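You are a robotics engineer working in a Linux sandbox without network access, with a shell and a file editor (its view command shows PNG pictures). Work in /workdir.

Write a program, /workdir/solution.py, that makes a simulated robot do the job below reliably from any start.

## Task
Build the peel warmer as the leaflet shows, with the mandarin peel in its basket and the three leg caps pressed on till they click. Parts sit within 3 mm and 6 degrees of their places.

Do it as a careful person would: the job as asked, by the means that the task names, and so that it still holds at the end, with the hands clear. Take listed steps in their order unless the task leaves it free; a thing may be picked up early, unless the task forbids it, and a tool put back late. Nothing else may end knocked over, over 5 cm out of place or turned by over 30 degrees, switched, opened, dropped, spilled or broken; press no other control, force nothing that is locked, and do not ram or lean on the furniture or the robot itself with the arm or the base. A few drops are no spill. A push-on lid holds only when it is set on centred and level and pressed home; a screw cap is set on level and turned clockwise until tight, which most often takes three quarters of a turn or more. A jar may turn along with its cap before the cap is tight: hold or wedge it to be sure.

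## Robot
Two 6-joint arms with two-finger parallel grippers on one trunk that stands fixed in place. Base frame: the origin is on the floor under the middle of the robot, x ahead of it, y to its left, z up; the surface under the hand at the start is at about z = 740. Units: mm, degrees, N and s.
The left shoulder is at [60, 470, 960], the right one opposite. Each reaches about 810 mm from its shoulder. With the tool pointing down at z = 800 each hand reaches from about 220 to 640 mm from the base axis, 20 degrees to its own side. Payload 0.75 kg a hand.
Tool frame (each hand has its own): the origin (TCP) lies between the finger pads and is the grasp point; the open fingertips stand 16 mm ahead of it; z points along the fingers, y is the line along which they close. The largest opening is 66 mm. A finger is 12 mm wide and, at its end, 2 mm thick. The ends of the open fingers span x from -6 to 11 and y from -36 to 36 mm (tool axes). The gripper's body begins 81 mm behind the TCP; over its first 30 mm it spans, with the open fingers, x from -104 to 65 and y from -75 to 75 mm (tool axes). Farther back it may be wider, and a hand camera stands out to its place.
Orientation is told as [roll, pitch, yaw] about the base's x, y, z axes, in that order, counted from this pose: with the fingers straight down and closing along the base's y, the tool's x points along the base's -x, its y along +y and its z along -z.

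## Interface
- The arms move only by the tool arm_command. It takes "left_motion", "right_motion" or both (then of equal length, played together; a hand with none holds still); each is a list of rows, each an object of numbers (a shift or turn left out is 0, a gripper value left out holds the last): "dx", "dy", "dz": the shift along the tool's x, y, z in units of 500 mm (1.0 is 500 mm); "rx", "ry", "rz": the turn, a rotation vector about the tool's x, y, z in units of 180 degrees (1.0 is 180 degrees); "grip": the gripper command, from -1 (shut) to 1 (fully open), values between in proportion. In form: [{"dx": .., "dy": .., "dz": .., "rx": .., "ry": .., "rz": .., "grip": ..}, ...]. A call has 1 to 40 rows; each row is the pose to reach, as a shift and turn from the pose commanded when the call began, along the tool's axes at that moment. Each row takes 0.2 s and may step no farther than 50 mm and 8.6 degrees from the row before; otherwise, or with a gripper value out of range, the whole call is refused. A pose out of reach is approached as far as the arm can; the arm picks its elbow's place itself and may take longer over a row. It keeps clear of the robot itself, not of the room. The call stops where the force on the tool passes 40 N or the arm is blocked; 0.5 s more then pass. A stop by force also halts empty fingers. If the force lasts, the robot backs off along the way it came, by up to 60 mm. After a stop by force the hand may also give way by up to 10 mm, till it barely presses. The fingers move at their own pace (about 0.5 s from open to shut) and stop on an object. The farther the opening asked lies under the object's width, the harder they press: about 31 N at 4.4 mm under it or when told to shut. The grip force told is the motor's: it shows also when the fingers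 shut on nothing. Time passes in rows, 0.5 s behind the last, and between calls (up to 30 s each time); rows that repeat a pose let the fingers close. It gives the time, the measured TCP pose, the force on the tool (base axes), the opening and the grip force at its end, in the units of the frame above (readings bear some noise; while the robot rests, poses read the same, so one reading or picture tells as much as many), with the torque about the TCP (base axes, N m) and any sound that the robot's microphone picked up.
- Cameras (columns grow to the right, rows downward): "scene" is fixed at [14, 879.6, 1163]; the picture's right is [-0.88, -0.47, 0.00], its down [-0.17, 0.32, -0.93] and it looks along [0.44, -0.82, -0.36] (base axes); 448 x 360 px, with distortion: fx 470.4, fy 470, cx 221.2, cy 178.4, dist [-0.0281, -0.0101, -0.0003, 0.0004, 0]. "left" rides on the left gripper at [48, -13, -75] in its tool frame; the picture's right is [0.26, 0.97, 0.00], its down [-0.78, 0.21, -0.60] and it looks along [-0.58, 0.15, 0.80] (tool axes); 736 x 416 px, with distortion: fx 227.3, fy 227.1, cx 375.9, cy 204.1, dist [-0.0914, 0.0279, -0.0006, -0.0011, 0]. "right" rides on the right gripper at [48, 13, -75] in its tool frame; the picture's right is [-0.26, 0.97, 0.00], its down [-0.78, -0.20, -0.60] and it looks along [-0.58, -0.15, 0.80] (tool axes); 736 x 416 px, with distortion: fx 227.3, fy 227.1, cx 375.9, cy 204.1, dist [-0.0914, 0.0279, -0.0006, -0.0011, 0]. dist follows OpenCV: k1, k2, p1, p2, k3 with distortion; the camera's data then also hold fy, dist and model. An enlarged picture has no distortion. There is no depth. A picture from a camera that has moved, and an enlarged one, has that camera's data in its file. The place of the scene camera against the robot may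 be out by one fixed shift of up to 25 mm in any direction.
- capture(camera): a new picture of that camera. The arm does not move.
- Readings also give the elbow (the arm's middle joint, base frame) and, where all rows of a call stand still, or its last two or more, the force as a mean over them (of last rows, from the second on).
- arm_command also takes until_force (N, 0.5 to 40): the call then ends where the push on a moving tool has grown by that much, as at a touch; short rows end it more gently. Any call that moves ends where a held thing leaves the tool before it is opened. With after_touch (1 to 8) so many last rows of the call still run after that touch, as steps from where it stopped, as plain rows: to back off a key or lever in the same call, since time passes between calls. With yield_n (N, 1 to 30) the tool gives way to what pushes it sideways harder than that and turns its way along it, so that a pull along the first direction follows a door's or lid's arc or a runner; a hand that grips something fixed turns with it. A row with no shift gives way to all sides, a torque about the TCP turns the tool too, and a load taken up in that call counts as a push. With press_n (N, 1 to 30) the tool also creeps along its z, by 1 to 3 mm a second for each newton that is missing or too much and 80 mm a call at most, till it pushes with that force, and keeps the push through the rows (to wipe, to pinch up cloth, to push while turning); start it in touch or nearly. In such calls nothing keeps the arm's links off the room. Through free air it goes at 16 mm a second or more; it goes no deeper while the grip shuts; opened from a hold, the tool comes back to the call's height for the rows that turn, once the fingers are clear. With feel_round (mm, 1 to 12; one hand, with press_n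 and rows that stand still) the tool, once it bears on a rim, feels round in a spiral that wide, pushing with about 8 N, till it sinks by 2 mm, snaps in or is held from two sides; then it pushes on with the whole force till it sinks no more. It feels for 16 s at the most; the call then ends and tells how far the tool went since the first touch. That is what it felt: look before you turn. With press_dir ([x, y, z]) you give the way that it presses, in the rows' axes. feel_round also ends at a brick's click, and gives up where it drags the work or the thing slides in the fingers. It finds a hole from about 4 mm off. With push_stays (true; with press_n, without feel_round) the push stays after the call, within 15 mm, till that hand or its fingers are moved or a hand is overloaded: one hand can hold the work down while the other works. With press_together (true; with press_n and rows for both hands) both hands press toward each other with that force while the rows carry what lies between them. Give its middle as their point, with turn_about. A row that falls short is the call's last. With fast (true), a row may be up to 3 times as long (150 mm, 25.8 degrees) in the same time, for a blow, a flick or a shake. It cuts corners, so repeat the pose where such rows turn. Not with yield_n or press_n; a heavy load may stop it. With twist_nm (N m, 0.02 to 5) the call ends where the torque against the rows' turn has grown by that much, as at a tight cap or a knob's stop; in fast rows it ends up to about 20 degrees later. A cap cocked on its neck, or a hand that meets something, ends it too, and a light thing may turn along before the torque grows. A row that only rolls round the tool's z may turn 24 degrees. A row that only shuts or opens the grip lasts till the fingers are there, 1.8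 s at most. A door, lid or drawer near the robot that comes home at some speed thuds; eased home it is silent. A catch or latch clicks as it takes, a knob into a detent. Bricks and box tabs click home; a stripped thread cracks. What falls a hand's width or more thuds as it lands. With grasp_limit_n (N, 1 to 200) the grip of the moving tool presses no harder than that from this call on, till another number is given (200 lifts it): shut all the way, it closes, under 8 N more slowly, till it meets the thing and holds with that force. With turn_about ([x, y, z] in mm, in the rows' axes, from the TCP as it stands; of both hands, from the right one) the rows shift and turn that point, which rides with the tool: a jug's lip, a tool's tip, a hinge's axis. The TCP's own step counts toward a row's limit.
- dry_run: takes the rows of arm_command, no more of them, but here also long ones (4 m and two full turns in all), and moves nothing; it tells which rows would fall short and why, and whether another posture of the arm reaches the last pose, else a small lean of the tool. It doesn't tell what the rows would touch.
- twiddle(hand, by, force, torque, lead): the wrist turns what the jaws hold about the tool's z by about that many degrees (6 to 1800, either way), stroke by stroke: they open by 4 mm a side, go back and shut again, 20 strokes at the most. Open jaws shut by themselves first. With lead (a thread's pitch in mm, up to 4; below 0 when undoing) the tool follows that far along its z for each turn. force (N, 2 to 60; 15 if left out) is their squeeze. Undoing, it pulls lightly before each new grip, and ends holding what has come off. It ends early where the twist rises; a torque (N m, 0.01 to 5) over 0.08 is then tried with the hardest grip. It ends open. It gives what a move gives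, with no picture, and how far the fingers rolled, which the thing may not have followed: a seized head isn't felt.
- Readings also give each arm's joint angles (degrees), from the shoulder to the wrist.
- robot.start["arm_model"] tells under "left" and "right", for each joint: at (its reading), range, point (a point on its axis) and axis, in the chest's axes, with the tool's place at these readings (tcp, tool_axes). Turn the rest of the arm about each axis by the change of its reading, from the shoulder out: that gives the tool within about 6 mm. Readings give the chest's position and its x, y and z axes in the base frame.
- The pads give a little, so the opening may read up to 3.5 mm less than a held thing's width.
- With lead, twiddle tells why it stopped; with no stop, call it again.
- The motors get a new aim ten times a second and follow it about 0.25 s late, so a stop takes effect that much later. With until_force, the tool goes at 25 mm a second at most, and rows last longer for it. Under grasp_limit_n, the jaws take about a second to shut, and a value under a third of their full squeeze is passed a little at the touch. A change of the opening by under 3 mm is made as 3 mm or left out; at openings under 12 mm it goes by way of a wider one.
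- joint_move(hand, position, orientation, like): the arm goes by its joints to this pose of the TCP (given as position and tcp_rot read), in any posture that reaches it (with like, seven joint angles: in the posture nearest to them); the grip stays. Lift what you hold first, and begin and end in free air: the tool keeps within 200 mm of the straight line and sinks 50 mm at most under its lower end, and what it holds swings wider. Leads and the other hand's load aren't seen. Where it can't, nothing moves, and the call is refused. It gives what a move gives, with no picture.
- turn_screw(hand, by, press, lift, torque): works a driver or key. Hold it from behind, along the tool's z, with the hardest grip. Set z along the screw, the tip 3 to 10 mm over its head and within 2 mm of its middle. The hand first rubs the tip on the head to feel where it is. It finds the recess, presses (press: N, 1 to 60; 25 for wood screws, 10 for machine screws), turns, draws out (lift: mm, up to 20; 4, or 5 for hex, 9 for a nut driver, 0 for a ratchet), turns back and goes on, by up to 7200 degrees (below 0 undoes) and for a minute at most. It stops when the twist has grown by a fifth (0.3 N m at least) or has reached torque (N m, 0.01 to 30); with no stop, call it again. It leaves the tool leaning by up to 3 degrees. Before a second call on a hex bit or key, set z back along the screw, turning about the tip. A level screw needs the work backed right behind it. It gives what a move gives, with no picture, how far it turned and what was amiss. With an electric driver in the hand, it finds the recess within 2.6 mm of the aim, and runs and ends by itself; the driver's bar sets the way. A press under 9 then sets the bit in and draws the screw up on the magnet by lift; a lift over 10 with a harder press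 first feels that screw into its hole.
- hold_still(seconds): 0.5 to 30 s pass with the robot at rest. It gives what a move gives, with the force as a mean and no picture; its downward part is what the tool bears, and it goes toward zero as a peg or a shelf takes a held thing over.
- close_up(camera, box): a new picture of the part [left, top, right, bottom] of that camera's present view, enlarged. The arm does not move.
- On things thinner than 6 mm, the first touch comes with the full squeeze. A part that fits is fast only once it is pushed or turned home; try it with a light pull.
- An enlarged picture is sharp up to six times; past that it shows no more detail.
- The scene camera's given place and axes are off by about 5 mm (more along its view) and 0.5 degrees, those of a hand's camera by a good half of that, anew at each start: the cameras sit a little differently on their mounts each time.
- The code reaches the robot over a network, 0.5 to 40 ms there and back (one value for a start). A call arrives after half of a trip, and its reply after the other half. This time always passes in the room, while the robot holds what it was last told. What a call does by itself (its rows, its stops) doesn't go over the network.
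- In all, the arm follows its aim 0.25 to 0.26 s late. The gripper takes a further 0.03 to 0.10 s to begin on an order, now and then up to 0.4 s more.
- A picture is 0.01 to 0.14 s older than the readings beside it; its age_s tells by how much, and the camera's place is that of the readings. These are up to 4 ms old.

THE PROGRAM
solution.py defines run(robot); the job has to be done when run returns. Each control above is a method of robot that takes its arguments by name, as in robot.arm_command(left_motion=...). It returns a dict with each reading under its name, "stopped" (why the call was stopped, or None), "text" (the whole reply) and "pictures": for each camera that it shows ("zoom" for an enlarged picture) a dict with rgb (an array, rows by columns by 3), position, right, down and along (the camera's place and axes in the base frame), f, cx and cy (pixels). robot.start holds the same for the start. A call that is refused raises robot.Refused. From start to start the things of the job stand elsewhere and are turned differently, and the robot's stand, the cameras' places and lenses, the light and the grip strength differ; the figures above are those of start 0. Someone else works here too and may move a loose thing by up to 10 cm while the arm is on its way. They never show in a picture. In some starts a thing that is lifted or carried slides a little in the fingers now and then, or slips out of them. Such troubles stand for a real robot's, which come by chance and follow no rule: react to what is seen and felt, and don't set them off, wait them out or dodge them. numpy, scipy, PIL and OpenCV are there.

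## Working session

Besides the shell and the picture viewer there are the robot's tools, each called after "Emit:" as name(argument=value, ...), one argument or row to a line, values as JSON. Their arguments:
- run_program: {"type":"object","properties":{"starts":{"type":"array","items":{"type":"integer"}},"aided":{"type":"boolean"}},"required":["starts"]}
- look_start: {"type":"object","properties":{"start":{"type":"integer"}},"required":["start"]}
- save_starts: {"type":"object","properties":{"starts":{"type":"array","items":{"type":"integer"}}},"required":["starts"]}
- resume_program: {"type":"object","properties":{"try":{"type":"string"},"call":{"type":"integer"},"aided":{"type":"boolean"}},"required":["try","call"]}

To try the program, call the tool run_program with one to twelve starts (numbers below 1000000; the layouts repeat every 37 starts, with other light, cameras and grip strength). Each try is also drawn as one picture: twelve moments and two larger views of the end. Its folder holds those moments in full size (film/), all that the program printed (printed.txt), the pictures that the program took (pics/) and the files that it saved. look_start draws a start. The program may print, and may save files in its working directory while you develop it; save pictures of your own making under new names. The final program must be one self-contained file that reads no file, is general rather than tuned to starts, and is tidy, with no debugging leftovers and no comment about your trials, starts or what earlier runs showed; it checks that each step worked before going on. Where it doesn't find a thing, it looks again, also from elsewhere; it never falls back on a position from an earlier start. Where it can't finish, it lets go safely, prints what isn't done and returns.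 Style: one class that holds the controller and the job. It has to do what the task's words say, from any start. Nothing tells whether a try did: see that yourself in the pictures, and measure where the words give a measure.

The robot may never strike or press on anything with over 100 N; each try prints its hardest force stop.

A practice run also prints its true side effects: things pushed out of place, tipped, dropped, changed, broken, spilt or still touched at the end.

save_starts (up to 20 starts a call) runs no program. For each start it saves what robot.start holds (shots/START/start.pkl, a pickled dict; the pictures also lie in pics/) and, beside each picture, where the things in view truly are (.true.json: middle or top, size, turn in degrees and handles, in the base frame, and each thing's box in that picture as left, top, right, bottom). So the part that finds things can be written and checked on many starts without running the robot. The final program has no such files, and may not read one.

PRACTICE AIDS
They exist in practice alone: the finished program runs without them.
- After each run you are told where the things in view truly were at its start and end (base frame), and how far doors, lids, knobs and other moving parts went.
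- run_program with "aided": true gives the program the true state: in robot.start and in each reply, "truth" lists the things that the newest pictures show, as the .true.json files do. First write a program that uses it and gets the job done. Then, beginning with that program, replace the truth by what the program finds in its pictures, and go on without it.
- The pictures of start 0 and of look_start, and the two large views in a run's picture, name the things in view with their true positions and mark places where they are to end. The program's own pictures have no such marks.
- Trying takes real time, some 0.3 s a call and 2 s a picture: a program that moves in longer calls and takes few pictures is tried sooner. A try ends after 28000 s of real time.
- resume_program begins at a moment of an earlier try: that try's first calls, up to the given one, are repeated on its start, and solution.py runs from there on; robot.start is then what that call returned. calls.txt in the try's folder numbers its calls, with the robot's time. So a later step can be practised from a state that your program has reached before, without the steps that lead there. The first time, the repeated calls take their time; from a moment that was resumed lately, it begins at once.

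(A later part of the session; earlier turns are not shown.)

```bash
cd /workdir && cat src/f_look.py && cat src/f_plan.py
```

```text
    # ---- Looking

    def photo(self, arm, point=None, radius=None):
        """A view from a hand's camera, enlarged around a point if one is given."""
        if point is None:
            picture = self.robot.capture(camera=arm.hand)["pictures"][arm.hand]
        else:
            box = zoom_box(self.robot.start["pictures"][arm.hand], camera_at(arm, arm.q, arm.trim), point, radius)
            picture = self.robot.close_up(camera=arm.hand, box=box)["pictures"]["zoom"]
        q = solve_joints(arm, self.picture_pose(picture) @ inverse(arm.mount))
        arm.bias += 0.15 * np.clip((forward(arm, q) - forward(arm, arm.q))[:3, 3], -1, 1)
        view = make_view(picture, camera_at(arm, q, arm.trim), finger_hulls(tool_at(arm, q), arm.width))
        view.q = q
        self.set_joints(arm, q)
        return view

    def adjust(self):
        """Fit both arms' joint offsets, sag and camera mounts, and the table's height, to all sightings of the base."""
        spread = np.r_[np.tile(TRIM_SPREAD, 2), 5.0, 1e3, 1e3, 1e3]
        prior = np.r_[np.zeros(32), 740.0, self.base.frame[:2, 3], heading(self.base.frame)]

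        def misfit(x):
            trims, base = dict(left=x[:16], right=x[16:32]), pose([x[33], x[34], x[32]], about_z(x[35]))
            errors = []
            for arm, q, seen in self.sightings:
                frame = camera_at(arm, q, trims[arm.hand]) @ seen
                errors.append(twist_to(nearest_third(base, frame), frame) / SIGHTING_SPREAD)
            errors = np.ravel(errors)
            return np.r_[errors / (1 + (errors / 3) ** 2) ** 0.25, (x - prior) / spread]

        start = np.r_[self.arms["left"].trim, self.arms["right"].trim, self.table, prior[33:]]
        fit = least_squares(misfit, start, x_scale=np.minimum(spread, 5), max_nfev=15)
        self.arms["left"].trim, self.arms["right"].trim, self.table = fit.x[:16], fit.x[16:32], fit.x[32]
        self.base.frame = pose([fit.x[33], fit.x[34], self.table], about_z(fit.x[35]))
        return fit.fun[:-36].reshape(-1, 6)

    def find_fingers(self, arm):
        """Measure where the camera sits against its own fingers."""
        view = self.photo(arm, apply(tool_at(arm, arm.q), 5 * EZ), 32)
        view.frame, view.fingers = arm.eye, ()
        wire = finger_wire(arm.opening, arm.eye[:3, 3])
        trials = search(view, wire, [pose(depth * EZ) for depth in (-5, 0, 5)], 13, keep=3)
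        fit = max((refine(view, wire, trial, (5, 0.5)) for trial in trials), key=lambda f: f.found)
        if fit.found > 0.55:
            arm.eye = inverse(fit.frame) @ arm.eye
        return fit.found > 0.55

    def others(self, thing):
        return [other for other in self.things if other is not thing]

    def close_look(self, arm, thing):
        """A view enlarged around a thing. The ragged peel is best fitted in a coarse one."""
        return self.photo(arm, middle_of(thing), ball_radius(thing.solid) * (3 if thing.kind == "peel" else 1) + 12)

    def track(self, arm, thing, slack, strict=False):
        """Measure the pose of a thing that is about where it is thought to be. Tells whether it was there."""
        body, others = thing, self.others(thing)
        if thing is self.base:
            body, others = self.assembly, [other for other in others if other.kind == "stand" or other.home is None]
        view = self.close_look(arm, body)
        fit = refine(view, body.solid, thing.frame, slack, others, (14,) + BLUR)
        if fit.found < 1.4 * FOUND:
            trials = [thing.frame]
            if thing is arm.held:
                tool = tool_at(arm, arm.q) @ pose(PAD * EZ)
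                trials = [tool @ pose(rotation=about_y(0.1 * k)) @ inverse(tool) @ thing.frame for k in range(-6, 7)]
            for trial in search(view, body.solid, trials, 12, others, keep=3):
                fit = max(fit, refine(view, body.solid, trial, slack, others), key=lambda f: f.found)
        if fit.found < FOUND * (0.7 if thing.kind in FAINT and not strict else 1) or fit.count < 20:
            return False
        thing.frame = fit.frame
        if thing is arm.held:
            thing.grip = inverse(tool_at(arm, arm.q)) @ fit.frame
        if thing is self.base:
            self.move_base(fit.frame)
        return True

    def move_base(self, frame):
        self.base.frame = frame
        for thing in self.parts:
            if thing.home is not None:
                thing.frame = frame @ thing.home

    # ---- Finding things

    def overview(self, arm):
        """A wide view with its materials, the table's part of it, and the places on the table that it shows well."""
        view = self.photo(arm)
        places = GRID[::2, ::2].reshape(-1, 3) + self.table * EZ
        wood = wood_colour(view, places)
        arm.wood = arm.wood if wood is None else wood
        if arm.wood is None:
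            raise RuntimeError("the table is not in view")
        view.materials = material_maps(view, arm.wood)
        view.floor = view.materials["wood"] + view.materials["board"]
        view.table = table_mask(view.floor)
        pixels, seen = in_the_clear(view, places)
        near = np.linalg.norm(places - view.frame[:3, 3], axis=1) < 1.45 * (view.frame[2, 3] - self.table) + 30
        view.places = places[seen & near][sample(view.table, pixels[seen & near][None])[0] > 0.5]
        return view

    def map_ground(self, view):
        """Note where a view shows bare table, where boards, and where the foot of the leaflet."""
        cells = GRID + self.table * EZ
        pixels, seen = in_the_clear(view, cells)
        seen &= np.linalg.norm(cells - view.frame[:3, 3], axis=2) < 1.5 * (view.frame[2, 3] - self.table)
        board = sample(view.materials["board"], project(view, cells + BOARD * EZ)[0]) > 0.5
        wood = sample(view.materials["wood"] * view.table, pixels) > 0.5
        self.ground[seen] = np.where(board, BOARD, np.where(wood, 0, np.nan))[seen]
        self.relief = relief_of(self.ground)
        across = GRID[0, np.isfinite(self.ground).sum(axis=0) > 40, 1]
        self.span = across.min(initial=self.span[0]), across.max(initial=self.span[1])
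        white = np.uint8(seen & (sample(view.materials["white"] * view.table, pixels) > 0.5))
        white[GRID[..., 0] < self.base.frame[0, 3] + self.base.solid.radius] = 0
        white = cv2.morphologyEx(white, cv2.MORPH_OPEN, np.ones((3, 3)))
        _, labels, stats, _ = cv2.connectedComponentsWithStats(white)
        for label in 1 + np.flatnonzero((stats[1:, 4] * CELL ** 2 > 4000) & (stats[1:, 2] * CELL > 110)):
            paper = GRID[labels == label]
            foot = paper[paper[:, 0] < paper[:, 0].min() + 30]
            x, right, left = self.leaflet or (np.inf, np.inf, -np.inf)
            if foot[:, 0].min() < x + 30 and abs(np.median(foot[:, 1]) - self.base.frame[1, 3]) < 250:
                self.leaflet = min(x, foot[:, 0].min()), min(right, foot[:, 1].min()), max(left, foot[:, 1].max())

    def candidates(self, view, thing):
        """The likeliest places for the middle of a missing part, by its colour and size, or by its glass rim."""
        chances, free = sum(view.materials[name] for name in thing.materials), view.floor.copy()
        for other in self.things:
            covered = silhouette(view, other)
            free[covered] = 1
            if other.kind != "stand" and not (thing.fallen and other.kind in ("base", "ring")):
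                chances[covered] = 0
        solid, near, found = thing.solid, cv2.blur(chances, (15, 15)), []
        lying = attitudes(thing.kind, True)[1][0][:36:2] if thing.kind == "leg" and thing.fallen else []
        for rotation in [np.eye(3)] + lying if len(view.places) else []:
            places = view.places + EZ * (BOARD / 2 + max(abs(rotation[2, 2]) * solid.height / 2, 8))
            if solid.clear:
                found += best_places(places, rim_likeness(view, solid, places) - 0.25, solid.radius + 25)
            if thing.kind != "ring":
                places = places[sample(near, project(view, places)[0][None])[0] > 0.02]
            if len(places) and (thing.fallen or not solid.clear):
                found += best_places(places, likeness(view, chances, free, solid, rotation, places), solid.radius + 25)
        found.sort(key=lambda candidate: -candidate[0])
        return [place for score, place in found[:3] if score > 0.1]

    def neighbours(self, thing, middle):
        """The other parts that a part with its middle at some place would be over, under or inside."""
        return [other for other in self.others(thing) if other.kind != "stand" and np.linalg.norm(
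            (middle_of(other) - middle)[:2]) < max(17, 0.7 * (other.solid.radius + thing.solid.radius))]

    def is_taken(self, thing, middle):
        """Whether a missing part cannot be at some place. Only one that has been handled can be on another."""
        return thing.frame is None and any(other.kind == thing.kind or not thing.fallen
                                           for other in self.neighbours(thing, middle))

    def identify(self, arm, view, thing, middle):
        """Look closely at a place, and take the part to be there if its outline and its colour fit."""
        if self.is_taken(thing, middle):
            return False
        solid, size = thing.solid, ball_radius(thing.solid)
        reach, least = 10 + 0.3 * size, FOUND * (0.85 if thing.kind in FAINT else 1)
        if thing.frame is None:
            reach = max(reach, 10 + 0.8 * solid.radius)
            least = FOUND + (0.13 if solid.clear and self.neighbours(thing, middle) else 0)
        close = self.photo(arm, middle, size * (3 if thing.kind == "peel" else 1) + max(20, 0.6 * reach))
        depths, heights = (0.94, 1, 1.06) if reach > 30 else (1,), (-12, 175 if thing.fallen else 30)
        fit = recognise(close, thing.kind, middle, reach, self.others(thing), thing.fallen, depths,
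                        self.table + np.array(heights))
        if fit is None or fit.found < least or self.is_taken(thing, apply(fit.frame, EZ * solid.height / 2)):
            return False
        share = self.colour_share(view, thing, fit.frame)[0]
        if share < 0.15 and not solid.clear:
            return False
        thing.frame, thing.share = fit.frame, share
        off_base = np.linalg.norm((fit.frame - self.base.frame)[:2, 3]) > self.base.solid.radius
        if thing.kind == "leg" and tilt_of(fit.frame) < 10 and off_base:
            self.stands = [stand for stand in self.stands if np.linalg.norm((stand.frame - fit.frame)[:2, 3]) > 30]
            foot = pose([*fit.frame[:2, 3], self.table + BOARD])
            self.stands.append(Record(kind="stand", solid=SHAPES["stand"], frame=foot))
        return True

    @staticmethod
    def colour_share(view, thing, frame):
        chances = sum(view.materials[name] for name in thing.materials)
        return np.ravel(coverage(view, chances, apply(frame, thing.solid.skin)[None]))

    def look_over(self, arm, point, distances, turn_by=0, slope=0.55):
        """Go to where a point is seen from above, at a slope, and survey the table round it."""
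        wanted = about_z(bearing(arm, point) + turn_by) @ unit([slope, 0, -1])
        self.go_look(arm, self.viewpoints(arm, point, distances, leans=range(-30, 51, 10)),
                     lambda o: o.strain + angle(o.sight, wanted) / 5)
        return self.survey(arm)

    def survey(self, arm):
        """Take a wide view: map the ground, notice what has gone, and find what is missing."""
        if arm.opening:
            self.set_fingers(arm, 0)
        view = self.overview(arm)
        self.map_ground(view)
        loose = [thing for thing in self.parts if thing.home is None]
        for thing in loose:
            if thing.frame is not None and well_seen(view.frame, middle_of(thing)):
                share, seen = self.colour_share(view, thing, thing.frame)
                if seen == 1 and share < 0.4 * thing.share and not self.identify(arm, view, thing, middle_of(thing)):
                    self.lose(thing)
        tried = set()
        for thing in sorted(loose, key=lambda thing: -thing.solid.radius):
            if thing.frame is None and thing.kind not in tried:
                if not any(self.identify(arm, view, thing, place) for place in self.candidates(view, thing)):
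                    tried.add(thing.kind)
        return view

    def lose(self, thing):
        thing.last, thing.frame = middle_of(thing), None

    def find(self, wanted):
        """Survey the table until the parts are found, always where it has been searched least, and first round
        where they were last seen."""
        area, lookouts = SEARCH_AREA + self.table * EZ, []
        need = 1.0 + sum(30 * (np.linalg.norm((area - thing.last)[:, :2], axis=1) < 130)
                         for thing in wanted if thing.last is not None) + 2 * (area[:, 0] < self.base.frame[0, 3] + 120)
        for arm, x, y in product(self.arms.values(), range(280, 641, 90), range(0, 521, 130)):
            point = np.array([x, y * np.sign(arm.shoulder[1]), self.table])
            for option in self.viewpoints(arm, point, (350 - wanted[0].attempts % 4 * 30,), range(-50, 51, 25),
                                          range(-30, 31, 15)):
                option.arm, option.shows = arm, well_seen(option.tool @ arm.eye, area)
                lookouts.append(option)
        for _ in range(14):
            if all(thing.frame is not None for thing in wanted):
                break
            lookouts.sort(key=lambda o: need[o.shows].sum() / (12 + o.strain))
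            while self.clearance(lookouts[-1].arm, lookouts[-1].tool) < 28:
                lookouts.pop()
            best = lookouts.pop()
            need[best.shows] *= 0.1
            self.travel(best.arm, best.tool)
            self.survey(best.arm)
        return all(thing.frame is not None for thing in wanted)

    def inspect(self, thing):
        """Find a part if need be, and measure it and its neighbours from near by. Gives the arm that looked."""
        for look in range(4):
            if thing.frame is None and not self.find([thing]):
                break
            middle = middle_of(thing)
            arm = self.arm_for(middle)
            view = self.look_over(arm, middle, (220, 250, 300), *LOOKS[(thing.attempts + look) % len(LOOKS)])
            if thing.frame is None:
                continue
            for other in self.others(thing):
                if other.kind != "stand" and np.linalg.norm(middle_of(other) - middle) < 130 + other.solid.radius:
                    self.glance(view, other)
            if self.identify(arm, view, thing, middle_of(thing)):
                hull = apply(thing.frame, thing.solid.hull)
                self.dip = np.clip(self.dip + (self.table + self.ground_at(hull) - hull[:, 2]).max(), 0, 6)
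                return arm
            if look in (1, 2):
                self.lose(thing)
        thing.fallen = True
        raise RuntimeError("it is not to be seen")

    def glance(self, view, thing):
        """Correct the place of a loose thing by a wide view."""
        if thing.home is None:
            fit = refine(view, thing.solid, thing.frame, (3, 0.5), self.others(thing), (4, 3, 2, 1.3))
            if fit.found > 0.5 and fit.count > 15:
                thing.frame = fit.frame

    def find_base_again(self, arm):
        """Step back to measure the base, with all that is on it. If it has been moved, look round for it."""
        body, middle, start = self.assembly, middle_of(self.assembly), arm.q
        options = self.viewpoints(arm, middle, (220, 260))
        self.go_look(arm, options, lambda o: o.strain + 6 * np.linalg.norm(o.q - start))
        for turn_by in (0, 35, -35, None):
            if self.track(arm, self.base, (3, 0.5)):
                self.base.last = None
                return
            if turn_by is not None:
                self.base.last = middle
                options = self.viewpoints(arm, middle, (330, 380), [turn_by])
                self.go_look(arm, options, lambda o: o.strain + 10 * o.sight[2])
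                view, others = self.photo(arm, middle, 190), [arm.held] * bool(arm.held)
                trials = [body.frame @ pose(rotation=about_z(a)) for a in range(-60, 60, 12)]
                fits = [refine(view, body.solid, trial, (15, 4), others)
                        for trial in search(view, body.solid, trials, 110, others)]
                for fit in sorted(fits, key=lambda f: f.found):
                    if fit.found > FOUND:
                        self.move_base(fit.frame)
        raise RuntimeError("the base is not to be seen")

    def find_base(self, arm):
        """Look for the base before the arm's errors are known. Gives the view and the fit."""
        for x, y in ((490, 0), (400, 0), (580, 0), (490, 150), (490, -150)):
            point = np.array([x, y, self.table])
            self.go_look(arm, self.viewpoints(arm, point, (380,)), lambda o: o.strain + 5 * o.sight[2])
            self.base.frame = None
            for place in self.candidates(self.overview(arm), self.base):
                view = self.photo(arm, place, 130)
                fit = recognise(view, "base", place, 30, depths=(0.92, 0.96, 1, 1.04, 1.08))
                if fit is not None and fit.found > FOUND:
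                    return view, fit
        raise RuntimeError("the base is not to be seen")

    def calibrate(self, arm):
        """Sight the base from all round, to learn where the arm truly is. Tells whether the sightings agree."""
        view, fit = self.find_base(arm)
        self.base.frame, visited = pose([*fit.frame[:2, 3], self.table], about_z(heading(fit.frame))), []
        while True:
            visited.append(view.q)
            if fit is not None and fit.found > FOUND:
                self.sightings.append((arm, view.q, inverse(view.frame) @ fit.frame))
                errors = self.adjust()
            if len(visited) == 7:
                return sum(seen is arm for seen, *_ in self.sightings) >= 5 and np.abs(errors).max() < 6.5
            middle, lowest = middle_of(self.base), self.table + (210 if len(visited) < 2 else 165)
            options = self.viewpoints(arm, middle, (230, 280, 340), range(-40, 41, 20), range(10, 51, 10), (-50, 0, 50))
            options = [o for o in options if o.tool[2, 3] > lowest and o.strain < 2.5]
            self.go_look(arm, options, lambda o: o.strain - novelty(o.q, visited))
            view = self.photo(arm, middle, 110)
            trials = [shifted(self.base.frame, (middle - view.frame[:3, 3]) * k) for k in (-0.03, 0, 0.03)]
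            fit = max((refine(view, self.base.solid, trial, (20, 10))
                       for trial in search(view, self.base.solid, trials, 30)), key=lambda f: f.found, default=None)

    def get_ready(self):
        for arm in self.arms.values():
            self.take_aim(arm)
        for arm in self.arms.values():
            self.park(arm)
        for arm in self.arms.values():
            self.set_fingers(arm, 40)
            for x, y in ((400, 450), (450, 300), (330, 0)):
                point = np.array([x, y * np.sign(arm.shoulder[1]), self.table])
                self.go_look(arm, self.viewpoints(arm, point, (380,)), lambda o: o.strain + 5 * o.sight[2])
                if self.find_fingers(arm):
                    break
            else:
                raise RuntimeError("the fingers are not to be seen")
            self.set_fingers(arm, 0)
        for _ in range(3):
            self.sightings = []
            if all(self.calibrate(arm) for arm in self.arms.values()):
                return
        raise RuntimeError("the sightings of the base do not agree")

    # ---- Paths

    def ground_at(self, points):
        """The ground's height over the table, less the dip that the last inspected part has shown."""
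        cells = np.round((points[:, :2] - GRID[0, 0, :2]) / CELL).astype(int)
        return self.relief[tuple(np.clip(cells, 0, np.array(self.relief.shape) - 1).T)] - self.dip

    def gaps(self, tool, opening, held=None, skip=()):
        """The distances, up to 30 mm, from the hand and what it holds to the robot's platform, the table's ends,
        the ground, the leaflet and each thing."""
        points = np.concatenate([*both_fingers(FINGER, opening), BODY])
        if held is not None:
            points = np.r_[points, np.c_[apply(held.grip, held.solid.hull), np.zeros(len(held.solid.hull))]]
        points, margins = apply(tool, points[:, :3]), points[:, 3]
        height = points[:, 2] - self.table
        inboard = np.minimum(points[:, 1] - self.span[0], self.span[1] - points[:, 1])
        off_platform = (points - self.arms["left"].shoulder - PLATFORM_EDGE)[:, ::2].max(axis=1)
        gaps = [(gap - margins).min() for gap in (off_platform, inboard, height - self.ground_at(points))]
        if self.leaflet is not None:
            foot, right, left = self.leaflet
            beside = np.maximum(right - points[:, 1], points[:, 1] - left)
            gaps.append((np.maximum(foot + 0.55 * height - points[:, 0], beside) - margins).min())
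        for thing in self.things:
            if thing is held or any(thing is other for other in skip):
                continue
            local, solid = apply(inverse(thing.frame), points), thing.solid
            rough = np.max([np.hypot(*local[:, :2].T) - solid.radius, local[:, 2] - solid.height, -local[:, 2]], 0)
            near = rough - margins < 30
            if near.any():
                gaps.append((distance_to(solid, thing.frame, points[near]) - margins[near]).min())
        return np.minimum(gaps, 30)

    def clearance(self, arm, tool):
        return self.gaps(tool, max(arm.opening, arm.width), arm.held).min()

    def effort(self, arm, tool, opening, rise=0.0, skip=(), leeway=0.0):
        """How awkward and how crowded it is to bring the open fingers to a pose and away again."""
        postures = [joints_for(arm, way) for way in (tool, backed(tool, 60), shifted(tool, rise * EZ))]
        cost = max(strain(q) for q in postures)
        if cost > 10 + 2 * leeway or np.abs(postures[0] - postures[1]).max() > 0.9:
            return np.inf
        gaps = self.gaps(tool, opening, skip=skip) + leeway
        on_the_way = (self.gaps(backed(tool, distance), opening, skip=skip).min() for distance in (12, 30, 55))
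        if gaps.min() < 0.3 or any(gap + leeway < 1 for gap in on_the_way):
            return np.inf
        return cost + (8 / (gaps + 1) - 0.25).sum()

    def raised(self, arm, q, height):
        """The posture with the tool at least this high, drawn in toward the shoulder as far as that needs."""
        tool = tool_at(arm, q)
        if tool[2, 3] >= height:
            return q
        tool[2, 3] = height
        inward = unit((arm.shoulder - tool[:3, 3] + 200 * tool[:3, 2]) * [1, 1, 0])
        for distance in range(0, 200, 10):
            lifted = joints_for(arm, shifted(tool, distance * inward))
            if lifted[2] > min(q[2], np.radians(25)):
                break
        return np.clip(lifted, JOINT_LOW, JOINT_HIGH)

    def route(self, arm, goal):
        """Joint waypoints to a posture: up, across and down, as low as leaves room. While a part is missing,
        the way passes over its height."""
        def room(q):
            return self.clearance(arm, tool_at(arm, q))

        def least(a, b):
            count = int(np.abs(b - a).max() / np.radians(3)) + 2
            return min(room(a + (b - a) * k / count) for k in range(1, count))

        wanted, best = min(20, room(arm.q) + 12, room(goal) + 12), (-np.inf, None)
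        below = 45 + (arm.held.solid.height if arm.held else 0)
        lowest = max((below + thing.solid.height for thing in self.parts if thing.frame is None), default=0)
        for height in (lowest, *range(max(60, int(lowest) + 30), 380, 30)):
            up, over = (self.raised(arm, q, self.table + height) for q in (arm.q, goal))
            if height > lowest and up is arm.q and over is goal:
                continue
            gap = least(up, over)
            path = [q for q in (up, over) if q is not arm.q and q is not goal] + [goal]
            if gap >= wanted:
                return path
            best = max(best, (gap, path), key=lambda option: option[0])
        return best[1]

    def travel(self, arm, tool, rest=3):
        for other in self.arms.values():
            if other is not arm:
                self.park(other)
        self.drive(arm, self.route(arm, joints_for(arm, tool)), 30 if arm.held else 45, rest)

    def slide(self, arm, tool, pace=15.0, rest=1):
        """Move the fingers along a straight line to a pose."""
        start = tool_at(arm, arm.q)
        twist = twist_to(start, tool)
        count = int(np.linalg.norm(twist[:3]) / 20) + 1
        self.drive(arm, [joints_for(arm, nudged(start, twist * k / count)) for k in range(1, count + 1)], pace, rest)

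    def park(self, arm):
        if not arm.parked:
            rest = pose([arm.shoulder[0] + 230, arm.shoulder[1], self.table + 300], TOOL_DOWN)
            self.drive(arm, self.route(arm, joints_for(arm, rest)), rest=0)
            arm.parked = True

    def viewpoints(self, arm, point, distances, turns=range(-90, 91, 15), leans=range(-10, 51, 10), spins=(0,)):
        """Reachable poses from which the hand's camera sees a point clear of the fingers."""
        ray = arm.eye[:3, :3] @ unit([0, -0.5, 1])
        for distance, yaw, lean, spin in product(distances, turns, leans, spins):
            rotation = leaning(bearing(arm, point) + yaw, lean) @ about_z(spin)
            tool = pose(point - rotation @ (distance * ray + arm.eye[:3, 3]), rotation)
            q = joints_for(arm, tool)
            if strain(q) < 8:
                yield Record(tool=tool, q=q, sight=rotation @ ray, distance=distance, strain=strain(q))

    def go_look(self, arm, options, cost):
        """Go to the viewpoint of least cost that leaves the hand enough room."""
        for option in sorted(options, key=cost):
            if self.clearance(arm, option.tool) >= 28:
                return self.travel(arm, option.tool)
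        raise RuntimeError("no place to look from")

    def arm_for(self, point):
        return min(self.arms.values(), key=lambda arm: np.linalg.norm(arm.shoulder - point))
```

```bash
cd /workdir && cat src/b_vis.py && cat src/d_grip.py
```

```text
# ---- Fitting solids to pictures

BLUR = (8, 5, 3, 2, 1.3, 1.0)  # pixels


def shape(*lathes, clear=False):
    """A solid made of lathes: each is a list of axis places and a closed, anticlockwise
    (radius, height) outline. A third number in a corner weighs its edge in pictures."""
    faces, corners = [], []
    for places, outline in lathes:
        points = np.array([p[:2] for p in outline], float)
        ahead = np.roll(points, -1, axis=0)
        normal = unit((ahead - points)[:, ::-1] * [1, -1])
        for place in places:
            for k, corner in enumerate(outline):
                if points[k, 0] > 0 or ahead[k, 0] > 0:
                    faces.append([*place, *points[k], *ahead[k], *normal[k]])
                if points[k, 0] > 0:
                    weight = corner[2] if len(corner) > 2 else 0.0
                    corners.append([*place, *points[k], *normal[k - 1], *normal[k], weight])
    faces = np.array(faces)
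    radius = (np.hypot(faces[:, 0], faces[:, 1]) + faces[:, 2]).max()
    hull = [(x + r * np.cos(a), y + r * np.sin(a), z) for x, y, r, z, *_ in corners for a in np.arange(0, 6.2, 0.39)]
    return Record(faces=faces, corners=np.array(corners), hull=np.array(hull), skin=skin(faces), wire=None,
                  members=(), clear=clear, radius=radius, height=faces[:, 3].max())


def compound(members):
    """A solid made of other solids, each with its pose."""
    height = max(at[2, 3] + solid.height for solid, at in members)
    return Record(members=members, radius=members[0][0].radius, height=height)


def ball_radius(solid):
    """The radius of a ball that holds a solid."""
    return np.hypot(solid.radius, solid.height / 2)


def skin(faces, count=40):
    """Points spread evenly over the top and the sides of a solid."""
    ox, oy, r0, z0, r1, z1 = faces[faces[:, 7] > -0.5].T[:6]
    area = np.r_[0, np.cumsum(np.hypot(r1 - r0, z1 - z0) * (r0 + r1))]
    share, k = np.modf(np.interp((np.arange(count) + 0.5) / count * area[-1], area, np.arange(len(area))))
    k, phi = k.astype(int), 2.4 * np.arange(count)
    r = r0[k] + share * (r1 - r0)[k]
    return np.c_[ox[k] + r * np.cos(phi), oy[k] + r * np.sin(phi), z0[k] + share * (z1 - z0)[k]]


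def hidden_by_solid(solid, frame, points, eye):
    """Which points a solid hides from the eye: rays against the cones of its faces."""
    local = inverse(frame)
    points, eye = apply(local, points), apply(local, eye)
    length = np.linalg.norm(eye - points, axis=1)[:, None]
    ray = (eye - points) / length
    passing = np.linalg.norm(np.cross(ray, eye - EZ * solid.height / 2), axis=1) < ball_radius(solid)
    points, length, ray = points[passing], length[passing], ray[passing]
    ox, oy, r0, z0, r1, z1 = solid.faces.T[:6]
    dr, dz = r1 - r0, z1 - z0
    x, y, z = points[:, :1] - ox, points[:, 1:2] - oy, points[:, 2:] - z0
    vx, vy, vz = ray[:, :1], ray[:, 1:2], ray[:, 2:]
    edge = r0 * dz + z * dr
    a = (vx * vx + vy * vy) * dz * dz - (vz * dr) ** 2 + 1e-12
    b = (x * vx + y * vy) * dz * dz - edge * vz * dr
    c = (x * x + y * y) * dz * dz - edge * edge
    root = np.sqrt(np.maximum(b * b - a * c, 0))
    hidden = np.zeros(len(points), bool)
    for t in ((-b - root) / a, (-b + root) / a):
        u, w = np.hypot(x + t * vx, y + t * vy) - r0, z + t * vz
        along = (u * dr + w * dz) / (dr * dr + dz * dz)
        on_face = (np.abs(u * dz - w * dr) < 1e-3 * np.hypot(dr, dz)) & (along >= 0) & (along <= 1)
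        hidden |= (on_face & (t > 0.8) & (t < length)).any(axis=1)
    passing[passing] = hidden
    return passing


def hidden_by_hull(planes, points, eye):
    """Which points a convex body (rows of n.x + d <= 0) hides from the eye."""
    start = points @ planes[:, :3].T + planes[:, 3]
    slope = (eye - points) @ planes[:, :3].T + 1e-12
    t = -start / slope
    enter = np.where(slope < 0, t, 0).max(axis=1)
    return np.maximum(enter, 0) < np.minimum(np.where(slope > 0, t, 1).min(axis=1), 1)


def outline(solid, frame, eye, spacing):
    """Points, tangents and weights along the edges that a solid shows to the eye,
    in the solid's frame. Nothing of a clear solid hides its own edges."""
    if solid.wire:
        return solid.wire
    local_eye = apply(inverse(frame), eye)
    points, tangents, weights = [], [], []
    for ox, oy, r, z, ar, az, br, bz, crease in solid.corners:
        phi = np.linspace(0, 2 * np.pi, max(12, int(2 * np.pi * r / spacing)), endpoint=False)
        out = np.c_[np.cos(phi), np.sin(phi), 0 * phi]
        ring = out * r + [ox, oy, z]
        sight = local_eye - ring
        radial = (sight * out).sum(axis=1)
        first, second = ar * radial + az * sight[:, 2] > 0, br * radial + bz * sight[:, 2] > 0
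        convex = ar * bz - az * br > 0
        weight = np.where(first != second, float(convex), crease * (first | solid.clear))
        points.append(ring)
        tangents.append(np.c_[-out[:, 1], out[:, 0], 0 * phi])
        weights.append(weight)
    for ox, oy, r0, z0, r1, z1, nr, nz in solid.faces[solid.faces[:, 6] > 0.05]:
        x, y, z = local_eye - [ox, oy, z0]
        cosine = (r0 - nz * z / nr) / max(np.hypot(x, y), 1e-6)
        count = int(round(np.hypot(r1 - r0, z1 - z0) / spacing))
        if abs(cosine) < 1 and count:
            for phi in np.arctan2(y, x) + np.arccos(cosine) * np.array([-1, 1]):
                out = np.array([np.cos(phi), np.sin(phi), 0])
                step = out * (r1 - r0) + EZ * (z1 - z0)
                points.append(out * r0 + [ox, oy, z0] + (np.arange(count)[:, None] + 0.5) / count * step)
                tangents.append(np.tile(unit(step), (count, 1)))
                weights.append(np.ones(count))
    points, tangents, weights = (np.concatenate(x) for x in (points, tangents, weights))
    keep = weights > 0
    if not solid.clear:
        keep[keep] = ~hidden_by_solid(solid, np.eye(4), points[keep], local_eye)
    return points[keep], tangents[keep], weights[keep]


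def project(view, points):
    """Pixels and depths of points in a view."""
    local = (np.asarray(points, float) - view.frame[:3, 3]) @ view.frame[:3, :3]
    depth = np.maximum(local[..., 2:], 1.0)
    return local[..., :2] / depth * view.f + view.centre, local[..., 2]


def inside(view, pixels, margin=3):
    size = np.array(view.rgb.shape[1::-1])
    return ((pixels > margin) & (pixels < size - 1 - margin)).all(axis=-1)


def visible_edges(view, solid, frame, spacing, others=()):
    """The outline of a solid, less what lies outside the view or behind other things."""
    if solid.members:
        members = [Record(solid=member, at=at, frame=frame @ at) for member, at in solid.members]
        edges = []
        for member in members:
            points, tangents, weights = visible_edges(view, member.solid, member.frame, spacing,
                                                      [*others, *(m for m in members if m is not member)])
            edges.append((apply(member.at, points), tangents @ member.at[:3, :3].T, weights))
        return [np.concatenate(column) for column in zip(*edges)]
    eye = view.frame[:3, 3]
    points, tangents, weights = outline(solid, frame, eye, spacing)
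    world = apply(frame, points)
    pixels, depth = project(view, world)
    keep = inside(view, pixels) & (depth > 20)
    for planes in view.fingers:
        keep &= ~hidden_by_hull(planes, world, eye)
    for other in others:
        if keep.any() and not other.solid.clear:
            keep[keep] = ~hidden_by_solid(other.solid, other.frame, world[keep], eye)
    return points[keep], tangents[keep], weights[keep]


def sample(image, pixels):
    pixels = pixels.astype(np.float32)
    return cv2.remap(image, pixels[..., 0], pixels[..., 1], cv2.INTER_LINEAR, borderMode=cv2.BORDER_REPLICATE)


def edge_normals(view, world, tangents):
    pixels = project(view, world)[0]
    along = unit(project(view, world + 0.1 * tangents)[0] - pixels)
    return pixels, along[:, ::-1] * [1, -1]


def edge_peaks(view, pixels, normals, reach):
    """Offsets and strengths (0 to 1) of the colour steps on each point's normal."""
    offsets = np.arange(-reach - 2, reach + 3.0)
    line = pixels[:, None] + offsets[:, None] * normals[:, None]
    along = (normals[:, ::-1] * [1, -1])[:, None]
    strips = [sample(view.smooth, line + k * along) for k in (-2, -1, 0, 1, 2)]
    profile = np.mean(strips, axis=0)
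    step = np.linalg.norm(profile[:, 2:] - profile[:, :-2], axis=2)
    sideways = np.linalg.norm(strips[3] + strips[4] - strips[0] - strips[1], axis=2)[:, 2:-2] / 3
    before, here, after = step[:, :-2], step[:, 1:-1], step[:, 2:]
    noise = view.noise * (profile[:, 2:-2].mean(axis=2) + 25)
    peak = (here > before) & (here >= after) & (here > 0.5 * noise)
    exact = offsets[2:-2] + 0.5 * (before - after) / np.minimum(before - 2 * here + after, -1e-9) * peak
    return exact, peak * here ** 2 / (here ** 2 + noise ** 2 + 9 * sideways ** 2)


def twist_rows(view, world, origin, normals):
    """How far each point's picture moves along its normal with a twist about the origin."""
    pixels, depth = project(view, world)
    rays = (pixels - view.centre) / view.f
    pull = np.c_[normals, -(normals * rays).sum(axis=1)] @ view.frame[:3, :3].T * (view.f / depth)[:, None]
    return np.c_[pull, np.cross(world - origin, pull)]


def refine(view, solid, frame, slack, others=(), blur=BLUR):
    """Fit a solid's pose to the edges in a view, from coarse to fine. Slack holds the spread (mm, degrees) that
    the starting pose is trusted to. Gives the pose, the share of its edges that were found, and their count."""
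    start, prior = frame, np.diag(1 / np.repeat([slack[0], np.radians(slack[1])], 3) ** 2)
    for sigma in blur:
        scale = view.f / np.linalg.norm(frame[:3, 3] - view.frame[:3, 3])
        points, tangents, weights = visible_edges(view, solid, frame, 5 / scale, others)
        if len(points) <= 12:
            return Record(frame=start, found=0.0, count=0)
        pixels, normals = edge_normals(view, apply(frame, points), tangents @ frame[:3, :3].T)
        offsets, strength = edge_peaks(view, pixels, normals, int(2.5 * sigma + 2))
        for _ in range(4):
            world = apply(frame, points)
            gaps = offsets - ((project(view, world)[0] - pixels) * normals).sum(axis=1)[:, None]
            match = strength * np.exp(-0.5 * (gaps / sigma) ** 2)
            total = match.sum(axis=1)
            trust = weights * total / (total + 0.25) / (4 * sigma) ** 2
            rows = twist_rows(view, world, frame[:3, 3], normals)
            pull = rows.T @ (trust * (match * gaps).sum(axis=1) / (total + 1e-9)) + prior @ twist_to(frame, start)
            frame = nudged(frame, np.linalg.solve(prior + rows.T @ (rows * trust[:, None]), pull))
    return Record(frame=frame, found=weights @ match.max(axis=1) / weights.sum(), count=weights.sum())


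def make_view(picture, frame, fingers=()):
    """A picture without distortion, ready for edge search."""
    rgb = np.ascontiguousarray(picture["rgb"])
    if "dist" in picture:
        lens = np.array([[picture["f"], 0, picture["cx"]], [0, picture["fy"], picture["cy"]], [0, 0, 1]])
        plain = lens.copy()
        plain[1, 1] = picture["f"]
        rgb = cv2.undistort(rgb, lens, np.asarray(picture["dist"]), None, plain)
    smooth = cv2.GaussianBlur(rgb.astype(np.float32), (0, 0), 0.8)
    tone = np.log(smooth + 25)
    grain = np.median(np.linalg.norm(tone[::4, 2::4] - tone[::4, :-2:4], axis=2))
    return Record(rgb=rgb, smooth=smooth, tone=tone, noise=max(0.025, 2.0 * grain), frame=frame, f=picture["f"],
                  centre=np.array([picture["cx"], picture["cy"]]), fingers=fingers)


def zoom_box(picture, camera, point, radius):
    """The part of a camera's wide picture that holds a ball."""
    centre = apply(inverse(camera), point)
    side = unit(np.cross(centre, EY))
    ring = [centre + radius * turn(unit(centre) * a) @ side for a in np.arange(12) * np.pi / 6]
    lens = np.array([[picture["f"], 0, picture["cx"]], [0, picture["fy"], picture["cy"]], [0, 0, 1]])
    pixels = cv2.projectPoints(np.array(ring), np.zeros(3), np.zeros(3), lens, np.asarray(picture["dist"]))[0][:, 0]
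    size = np.array(picture["rgb"].shape[1::-1], float)
    half = size / 2 * np.clip((np.ptp(pixels, axis=0) / size).max(), 1 / 6, 1)
    middle = np.clip((pixels.min(axis=0) + pixels.max(axis=0)) / 2, half, size - half)
    return [int(round(x)) for x in np.r_[middle - half, middle + half]]


def edge_maps(view, shrink, spread):
    """For eight directions, how well an edge with that normal lies near each pixel of a shrunk view."""
    tone = cv2.GaussianBlur(view.tone, (0, 0), 0.4 * shrink) if shrink > 1 else view.tone
    gx, gy = (cv2.Sobel(tone, cv2.CV_32F, *d, scale=0.25 * max(1, 0.6 * shrink)) for d in ((1, 0), (0, 1)))
    size = (tone.shape[1] // shrink, tone.shape[0] // shrink)
    xx, xy, yy = (cv2.resize(m.sum(axis=2)[:size[1] * shrink, :size[0] * shrink], size, interpolation=cv2.INTER_AREA)
                  for m in (gx * gx, gx * gy, gy * gy))
    power = xx + yy + 1e-9
    maps = []
    for phi in np.arange(8) * np.pi / 8:
        across = (xx * np.cos(phi) ** 2 + 2 * xy * np.cos(phi) * np.sin(phi) + yy * np.sin(phi) ** 2) / power
        match = (across ** 6 * power / (power + (2 * view.noise) ** 2)).astype(np.float32)
        maps.append(cv2.GaussianBlur(match, (0, 0), spread))
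    maps = np.array(maps)
    return maps - 0.7 * maps.mean(axis=0)


def search(view, solid, frames, reach, others=(), keep=4):
    """Slide each trial pose across the view by up to reach (mm) and give the best few places."""
    eye = view.frame[:3, 3]
    distance = np.linalg.norm(frames[0][:3, 3] - eye)
    shrink = int(np.clip(round(view.f / distance * solid.radius / 45), 1, 4))
    maps = edge_maps(view, shrink, 1.0)
    cell = shrink * distance / view.f
    half = int(reach / cell) + 1
    padded = np.pad(maps, ((0, 0), (half, half), (half, half)))
    results = []
    for frame in frames:
        points, tangents, weights = visible_edges(view, solid, frame, 3 * cell, others)
        if len(points) < 12:
            continue
        pixels, normals = edge_normals(view, apply(frame, points), tangents @ frame[:3, :3].T)
        bins = np.round(np.arctan2(normals[:, 1], normals[:, 0]) * 8 / np.pi).astype(int) % 8
        cells = np.minimum(((pixels + 0.5) / shrink).astype(int), np.array(maps.shape[:0:-1]) - 1)
        score = np.zeros((2 * half + 1, 2 * half + 1), np.float32)
        for (u, v), k, weight in zip(cells, bins, weights):
            score += weight * padded[k, v:v + 2 * half + 1, u:u + 2 * half + 1]
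        v, u = np.unravel_index(score.argmax(), score.shape)
        middle = apply(frame, EZ * solid.height / 2)
        pixel = project(view, middle)[0] + shrink * np.array([u - half, v - half])
        ray = view.frame[:3, :3] @ np.r_[(pixel - view.centre) / view.f, 1]
        moved = shifted(frame, eye + ray * project(view, middle)[1] - middle)
        results.append((score.max() / (weights.sum() + 10), moved))
    return [frame for _, frame in sorted(results, key=lambda r: -r[0])[:keep]]


# ---- The gripper

def finger_section(z, x_low, x_high, thickness):
    """Corners of a finger's cross-section, with y counted outward from the pad at the tip. The pads toe in."""
    inner = 0.102 * (16 - z)
    return [(x, y, z) for x in (x_low, x_high) for y in (inner, inner + thickness)]


def block(x, y, z):
    return [(a, b, c) for a in x for b in y for c in z]


def cloud(corners, spacing):
    """Points over the outside of a body between two four-cornered sections."""
    first, second = np.reshape(corners, (2, 2, 2, 3)).astype(float)
    counts = [int(np.ceil(np.linalg.norm(d, axis=-1).max() / spacing)) + 1
              for d in (second - first, np.r_[first[1] - first[0], second[1] - second[0]], second[:, 1] - second[:, 0])]
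    u, v, w = (g.reshape(-1, 1) for g in np.meshgrid(*(np.linspace(0, 1, n) for n in counts)))
    box = first[..., None, :] * (1 - u) + second[..., None, :] * u
    side = box[0] * (1 - v) + box[1] * v
    points = (side[0] * (1 - w) + side[1] * w)[(np.c_[u, v, w] % 1 == 0).any(axis=1)]
    return np.c_[points, np.full(len(points), 0.3 * spacing)]


TIP, KNUCKLE = finger_section(16, -5.03, 5.03, 1.63), finger_section(-5, -12.7, 9, 9.2)
WAIST, BULGE = finger_section(-33, -23, 14.3, 18.8), finger_section(-44, -27, 22, 23.5)
ROOT, SLIDER = finger_section(-56, -28, 22, 25), finger_section(-76, -23, 16, 23)
FINGER = np.r_[cloud(TIP + KNUCKLE, 3) - [0, 0, 0, 0.9], cloud(KNUCKLE + WAIST, 7), cloud(BULGE + SLIDER, 14)]
BODY = np.concatenate([cloud(block(*box), 16) for box in (
    ((-23, 18), (-78, 78), (-76, -105)), ((22, 60), (-22, 22), (-70, -92)), ((-104, -30), (-26, 26), (-90, -130)),
    ((-26, 26), (-26, 26), (-110, -230)))])


def tip_offset(opening):
    return max(0.0, opening / 2 - 0.1)


def both_fingers(points, opening):
    outward = np.array(points, float)
    outward[:, 1] += tip_offset(opening)
    mirrored = outward.copy()
    mirrored[:, 1] *= -1
    return outward, mirrored


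def finger_hulls(tool, opening, margin=1.0):
    """The fingers as convex bodies that hide things from the hand's camera."""
    return [ConvexHull(apply(tool, corners)).equations - [0, 0, 0, margin]
            for piece in (TIP + WAIST, WAIST + BULGE + ROOT + SLIDER) for corners in both_fingers(piece, opening)]


def finger_wire(opening, eye):
    """The straight edges of both fingers that the hand's camera sees."""
    ends = [(TIP[0], TIP[2]), (TIP[0], WAIST[0]), (TIP[2], WAIST[2]), (TIP[3], WAIST[3])]
    ends += [((-1.33, 1.8, -1.55), prong) for prong in ((5.25, 5.35, -36.3), (-17.8, 6.4, -46.6))]
    points, tangents = [], []
    for a, b in np.array(ends, float):
        steps = np.arange(0.5, np.linalg.norm(b - a), 0.8)[:, None]
        for side, sign in zip(both_fingers(a + steps * unit(b - a), opening), (1, -1)):
            points.append(side)
            tangents.append(np.tile(unit(b - a) * [1, sign, 1], (len(side), 1)))
    points, tangents = np.concatenate(points), np.concatenate(tangents)
    seen = ~np.any([hidden_by_hull(hull, points, eye) for hull in finger_hulls(np.eye(4), opening, -0.15)], axis=0)
    return Record(wire=(points[seen], tangents[seen], np.ones(seen.sum())), members=(), radius=25.0, height=20.0)


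def distance_to(solid, frame, points):
    """Signed distances from points to a solid."""
    local = apply(inverse(frame), points)
    ox, oy, r0, z0, r1, z1 = solid.faces.T[:6]
    dr, dz = r1 - r0, z1 - z0
    u, w = np.hypot(local[:, :1] - ox, local[:, 1:2] - oy) - r0, local[:, 2:] - z0
    along = np.clip((u * dr + w * dz) / (dr * dr + dz * dz), 0, 1)
    distance = np.hypot(u - along * dr, w - along * dz).min(axis=1)
    beneath = ((u >= 0) != (u >= dr)) & ((u * dz - w * dr) * dr > 0)
    return np.where((beneath * np.sign(dr)).sum(axis=1) < 0, -distance, distance)
```

```bash
cd /workdir && cat tools/hooks.py tools/lg.py tools/ed.py tools/mk.sh scratch/x7.py scratch/q1.py; ls runs | tail -30
```

```text
import pickle, time, io
class Spy:
    """development only: logs every call"""
    def __init__(s,robot): s._r=robot; s.log=[]; s.start=robot.start; s.Refused=robot.Refused; s.tag=''; s.job=None; s.stack=[]
    def __getattr__(s,n):
        f=getattr(s._r,n)
        def g(**k):
            r=f(**k)
            d={a:b for a,b in r.items() if a not in('text','pictures') and not a.startswith('chest')}
            d['pictures']={c:{a:(cv2.imencode('.jpg',b[...,::-1],[1,96,cv2.IMWRITE_JPEG_SAMPLING_FACTOR,cv2.IMWRITE_JPEG_SAMPLING_FACTOR_444])[1] if a=='rgb' else b) for a,b in p.items()} for c,p in r.get('pictures',{}).items()}
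            d.update(call=n,args={a:b for a,b in k.items() if 'motion' not in a},tag=s.tag,stack=s.stack,text=None); s.log.append(d); s.last=r
            return r
        return g
    def note(s,**k): s.log[-1].update(k)
    def save(s): pickle.dump(s.log,open('log.pkl','wb'))

def spy(robot):
    r=Spy(robot); SPY.append(r); j=PeelWarmerJob(r); photo,send=j.photo,j.send
    def ph(arm,*a,**k):
        v=photo(arm,*a,**k); r.note(h=arm.hand,cam=v.frame.copy(),tool=tool_at(arm,v.q),q=v.q,op=arm.width,table=j.table,
            asm=[(t.kind,t.home) for t in j.parts if t.home is not None],things=[(t.kind,None if t.frame is None else t.frame.copy()) for t in j.things],held=arm.held and (arm.held.kind,arm.held.grip.copy())); return v
    def se(arm,*a,**k):
        q0=arm.q; aim0=arm.aim; o=send(arm,*a,**k); r.note(h=arm.hand,aim=arm.aim,aims=[aim0]+list(a[0]),sendargs=(a[1:],k),q=arm.q,q0=q0,tool=tool_at(arm,arm.q),way=arm.way.copy()); return o
    j.photo,j.send=ph,se
    def wrap(name,note):
        f=getattr(j,name)
        def g(*a,**k):
            n=len(r.log); old=r.stack; r.stack=old+[name]
            try: o=f(*a,**k)
            finally: r.stack=old
            note(o,*a,**k); return o
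        setattr(j,name,g)
    def tr(o,arm,thing,*a,**k): r.note(track=(thing.kind,o,thing.frame.copy(),None if thing.grip is None else thing.grip.copy(),LAST[0].found,LAST[0].count,thing is arm.held))
    def st(o,arm,tool,point=PAD*EZ,slack=1,push=0): r.note(steer=(o,apply(tool,point),push))
    wrap('track',tr); wrap('steer',st)
    for n in('inspect','pick','put_on','lower','press','let_go','settle','recover','survey','find','centre','travel','slide','grip_at','put_down','press_cap','peel_is_in','find_base_again'): wrap(n,lambda *a,**k:0)
    m=j.mount
    def mo(thing): r.tag=thing.kind+(str(SOCKETS.index(thing.place)) if thing.place in SOCKETS else ''); return m(thing)
    gc=j.get_clear
    def snap():
        keep=('arms','dip','table','ground','relief','span','leaflet','parts','base','stands')
        n=sum('snap' in d for d in r.log)
        if n<8: r.note(snap=pickle.dumps({k:getattr(j,k) for k in keep}))
        return gc()
    j.get_clear=snap
    j.mount=mo
    return r,j
_rec=recognise
def recognise(view,kind,middle,*a,**k):
    f=_rec(view,kind,middle,*a,**k); SPY[0].note(rec=(kind,middle,f and (f.frame,f.found,f.count))); return f
SPY=[]

_ref=refine; LAST=[None]
def refine(*a,**k):
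    LAST[0]=_ref(*a,**k); return LAST[0]
exec(open('/workdir/tools/dev.py').read())
def L(run): return pickle.load(open(glob.glob(f'/workdir/runs/{run}/log.pkl')[0],'rb'))
def f1(a): return '['+' '.join(f'{x:.1f}' for x in np.ravel(a))+']'
def show(log,tag=None,lo=0,hi=10**9,only=None):
    for i,d in enumerate(log):
        if not lo<=i<=hi or (tag and not d['tag'].startswith(tag)): continue
        st='/'.join(d['stack'][-3:])
        if only and only not in '/'.join(d['stack']): continue
        s=f"{i} {d.get('time',0):.0f} {d['call'][:5]} {st}"
        h=d.get('h')
        if 'steer' in d: s+=f" miss{f1(d['steer'][0])} tz{d['steer'][1][2]:.1f} F{f1(d[h+'_ft_force'])}"+(f" push{d['steer'][2]}" if d['steer'][2] else '')
        elif 'track' in d:
            k,ok,fr,gr,fo,co,he=d['track']; s+=f" {k} {ok} {f1(fr[:3,3])} ax{f1(np.degrees(fr[:2,2]))} f{fo:.2f} n{co:.0f}"+(f" grip{f1(gr[:3,3])} gax{f1(np.degrees(gr[:3,2]))}" if he else '')
        elif 'rec' in d:
            k,m,r=d['rec']; s+=f" rec {k} "+(f"{f1(r[0][:3,3])} tilt{tilt_of(r[0]):.0f} f{r[1]:.2f}" if r else 'None')
        elif 'aim' in d: s+=f" at{f1(apply(d['tool'],PAD*EZ))} w{d[h+'_gripper_width']:.1f} F{f1(d[h+'_ft_force'])}"
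        if d.get('stopped'): s+=' STOP '+d['stopped'][:60]
        if d.get('heard'): s+=' HEARD '+str(d['heard'])
        if d.get('say'): s+=' SAY '+str(d['say'])
        print(s)
def over(d,scale=1,all=False,gam=.7):
    v=vw(d); v.rgb=(255*(v.rgb/255)**gam).astype(np.uint8)
    if 'op' in d: v.fingers=finger_hulls(d['tool'],d['op'])
    items=[]
    if 'track' in d: items.append((compound([(SHAPES[k],h) for k,h in d['asm']]) if d['track'][0]=='base' and 'asm' in d else SHAPES[d['track'][0]],d['track'][2]))
    if 'rec' in d and d['rec'][2]: items.append((SHAPES[d['rec'][0]],d['rec'][2][0]))
    if all or not items: items+=[(SHAPES[k],T,(255,0,255)) for k,T in d['things'] if T is not None]
    return draw(v,items,scale)
def pics(log,idx,out='scratch/o.png',cols=2,scale=1,all=False,gam=.7):
    ims=[]
    for i in idx:
        im=over(log[i],scale,all,gam); cv2.putText(im,str(i),(5,20),0,.6,(255,255,255),2); ims.append(im)
    mont(ims,'/workdir/'+out,cols)
def joints(log,idx):
    for i in idx:
        d=log[i]
        if 'aims' not in d: continue
        D=np.degrees; a0=d['aims'][0]; g=lambda a:' '.join(f'{x:5.2f}' for x in D(a)[1:5])
        print(i,'da',g(d['aim']-a0),'|dq',g(d['q']-d['q0']),'|e',g(d['aim']-d['q']), f1(d['steer'][0]) if 'steer' in d else '')

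def job(log,i=-1):
    ns={}; exec(''.join(open(f).read() for f in sorted(glob.glob('/workdir/src/[a-y]_*.py'))),globals())
    d=[d for d in log if 'snap' in d][i]; j=object.__new__(PeelWarmerJob); j.__dict__.update(pickle.loads(d['snap'])); return j
import os; os.chdir('/workdir')
def sub(f,a,b):
    f=('src/'+f+'.py').replace('.py.py','.py') if '/' not in f else f
    s=open(f).read(); assert s.count(a)==1,(f,a,s.count(a)); open(f,'w').write(s.replace(a,b))
def fn(f,name,new):
    """replace a function or method by name"""
    import re
    f=('src/'+f+'.py').replace('.py.py','.py'); s=open(f).read(); m=list(re.finditer(r'^( *)(@staticmethod\n *)?def '+name+r'\(',s,re.M)); assert len(m)==1,(f,name,len(m)); m=m[0]
    ind=len(m.group(1)); lines=s[m.end():].split('\n'); n=1
    while n<len(lines) and (not lines[n].strip() or len(lines[n])-len(lines[n].lstrip())>ind): n+=1
    while not lines[n-1].strip(): n-=1
    end=m.end()+len('\n'.join(lines[:n]))
    open(f,'w').write(s[:m.start()]+new.strip('\n')+s[end:] if new.strip() else s[:m.start()].rstrip('\n')+s[end:])
#!/bin/bash
# mk.sh extra.py : development build
cd /workdir; cat src/[a-y]_*.py tools/hooks.py "$@" > solution.py

def run(robot):
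    r,j=spy(robot); j.setbacks=(RuntimeError,)
    try: j.run()
    finally: r.save(); print('cpu',round(time.process_time()))
exec(open('/workdir/tools/lg.py').read())
T={'038_start62':(-1,-1,-1,-1,-1,-1),'038_start73':(0,0,-1,0,-1,0),'038_start37':(0,-1,0,0,0,1),'038_start38':(1,0,0,-1,-1,-1),'038_start39':(1,0,0,0,-1,0),'038_start40':(-2,-1,-1,-1,-1,0),'038_start41':(-2,-1,-1,0,-1,-1),'038_start42':(-1,0,-1,0,0,0),'038_start43':(-1,0,-1,-1,-1,0),'038_start44':(-1,-1,-2,-2,-1,-2),'038_start45':(1,-1,1,-1,0,-1),'038_start46':(0,0,-1,0,-2,0),'040_start58':(-1,-1,-1,0,-1,-1),'040_start48':(-1,1,0,1,1,0)}
E1=[];E2=[];E3=[]
for r,t in T.items():
    log=L(r); t=np.reshape(t,(3,2))
    tr=[d for d in log if 'track' in d]
    def axis(d,lid):
        v=vw(d); v.fingers=finger_hulls(d['tool'],d['op']); B=d['track'][2]
        fixed=compound([(SHAPES[k],h) for k,h in d['asm'] if k not in('pot','basket','peel','lid')])
        oth={k:Record(solid=SHAPES[k],frame=B@h) for k,h in d['asm'] if k in('pot','basket')}
        oth['lid']=Record(solid=SHAPES['lid'],frame=lid)
        f=refine(v,fixed,B,(3,.5),list(oth.values()),(14,)+BLUR)
        return f,v,oth
    f,v,oth=axis(tr[-3],tr[-1]['track'][2])
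    pot=refine(v,SHAPES['pot'],oth['pot'].frame,(1.2,.4),[oth['basket'],oth['lid']]).frame
    k,l=[d['track'][2] for d in tr[-2:]]
    w=np.array([(x-f.frame)[:2,3] for x in(pot,k,l)])
    o=np.array([(f.frame[:3,:3]@np.r_[apply(inverse(f.frame),x[:3,3])[:2],0])[:2] for x in(pot,k,l)])
    c=[d for d in tr if 'centre' in d['stack'] and d['tag']=='lid']
    g=axis(c[0],c[-1]['track'][2])[0]
    top=lambda F:apply(F,[0,0,120])
    print(r[-2:],f'f{f.found:.2f} n{f.count:.0f}',t.ravel(),'world',f1(w),'own',f1(o),f'| at centre f{g.found:.2f} n{g.count:.0f}',f1(top(g.frame)-top(c[0]['track'][2])))
    E1.append(w-t);E2.append(o-t)
for E in(E1,E2): print(f1(np.mean(E,0)),f1(np.std(E,0)))
038_start37
038_start38
038_start39
038_start40
038_start41
038_start42
038_start43
038_start44
038_start45
038_start46
038_start62
038_start73
039_start47
039_start48
039_start49
039_start50
039_start51
039_start52
039_start53
039_start54
039_start55
039_start56
039_start57
039_start58
040_start48
040_start58
041_start58
042_start58
043_start58
044_start58
```

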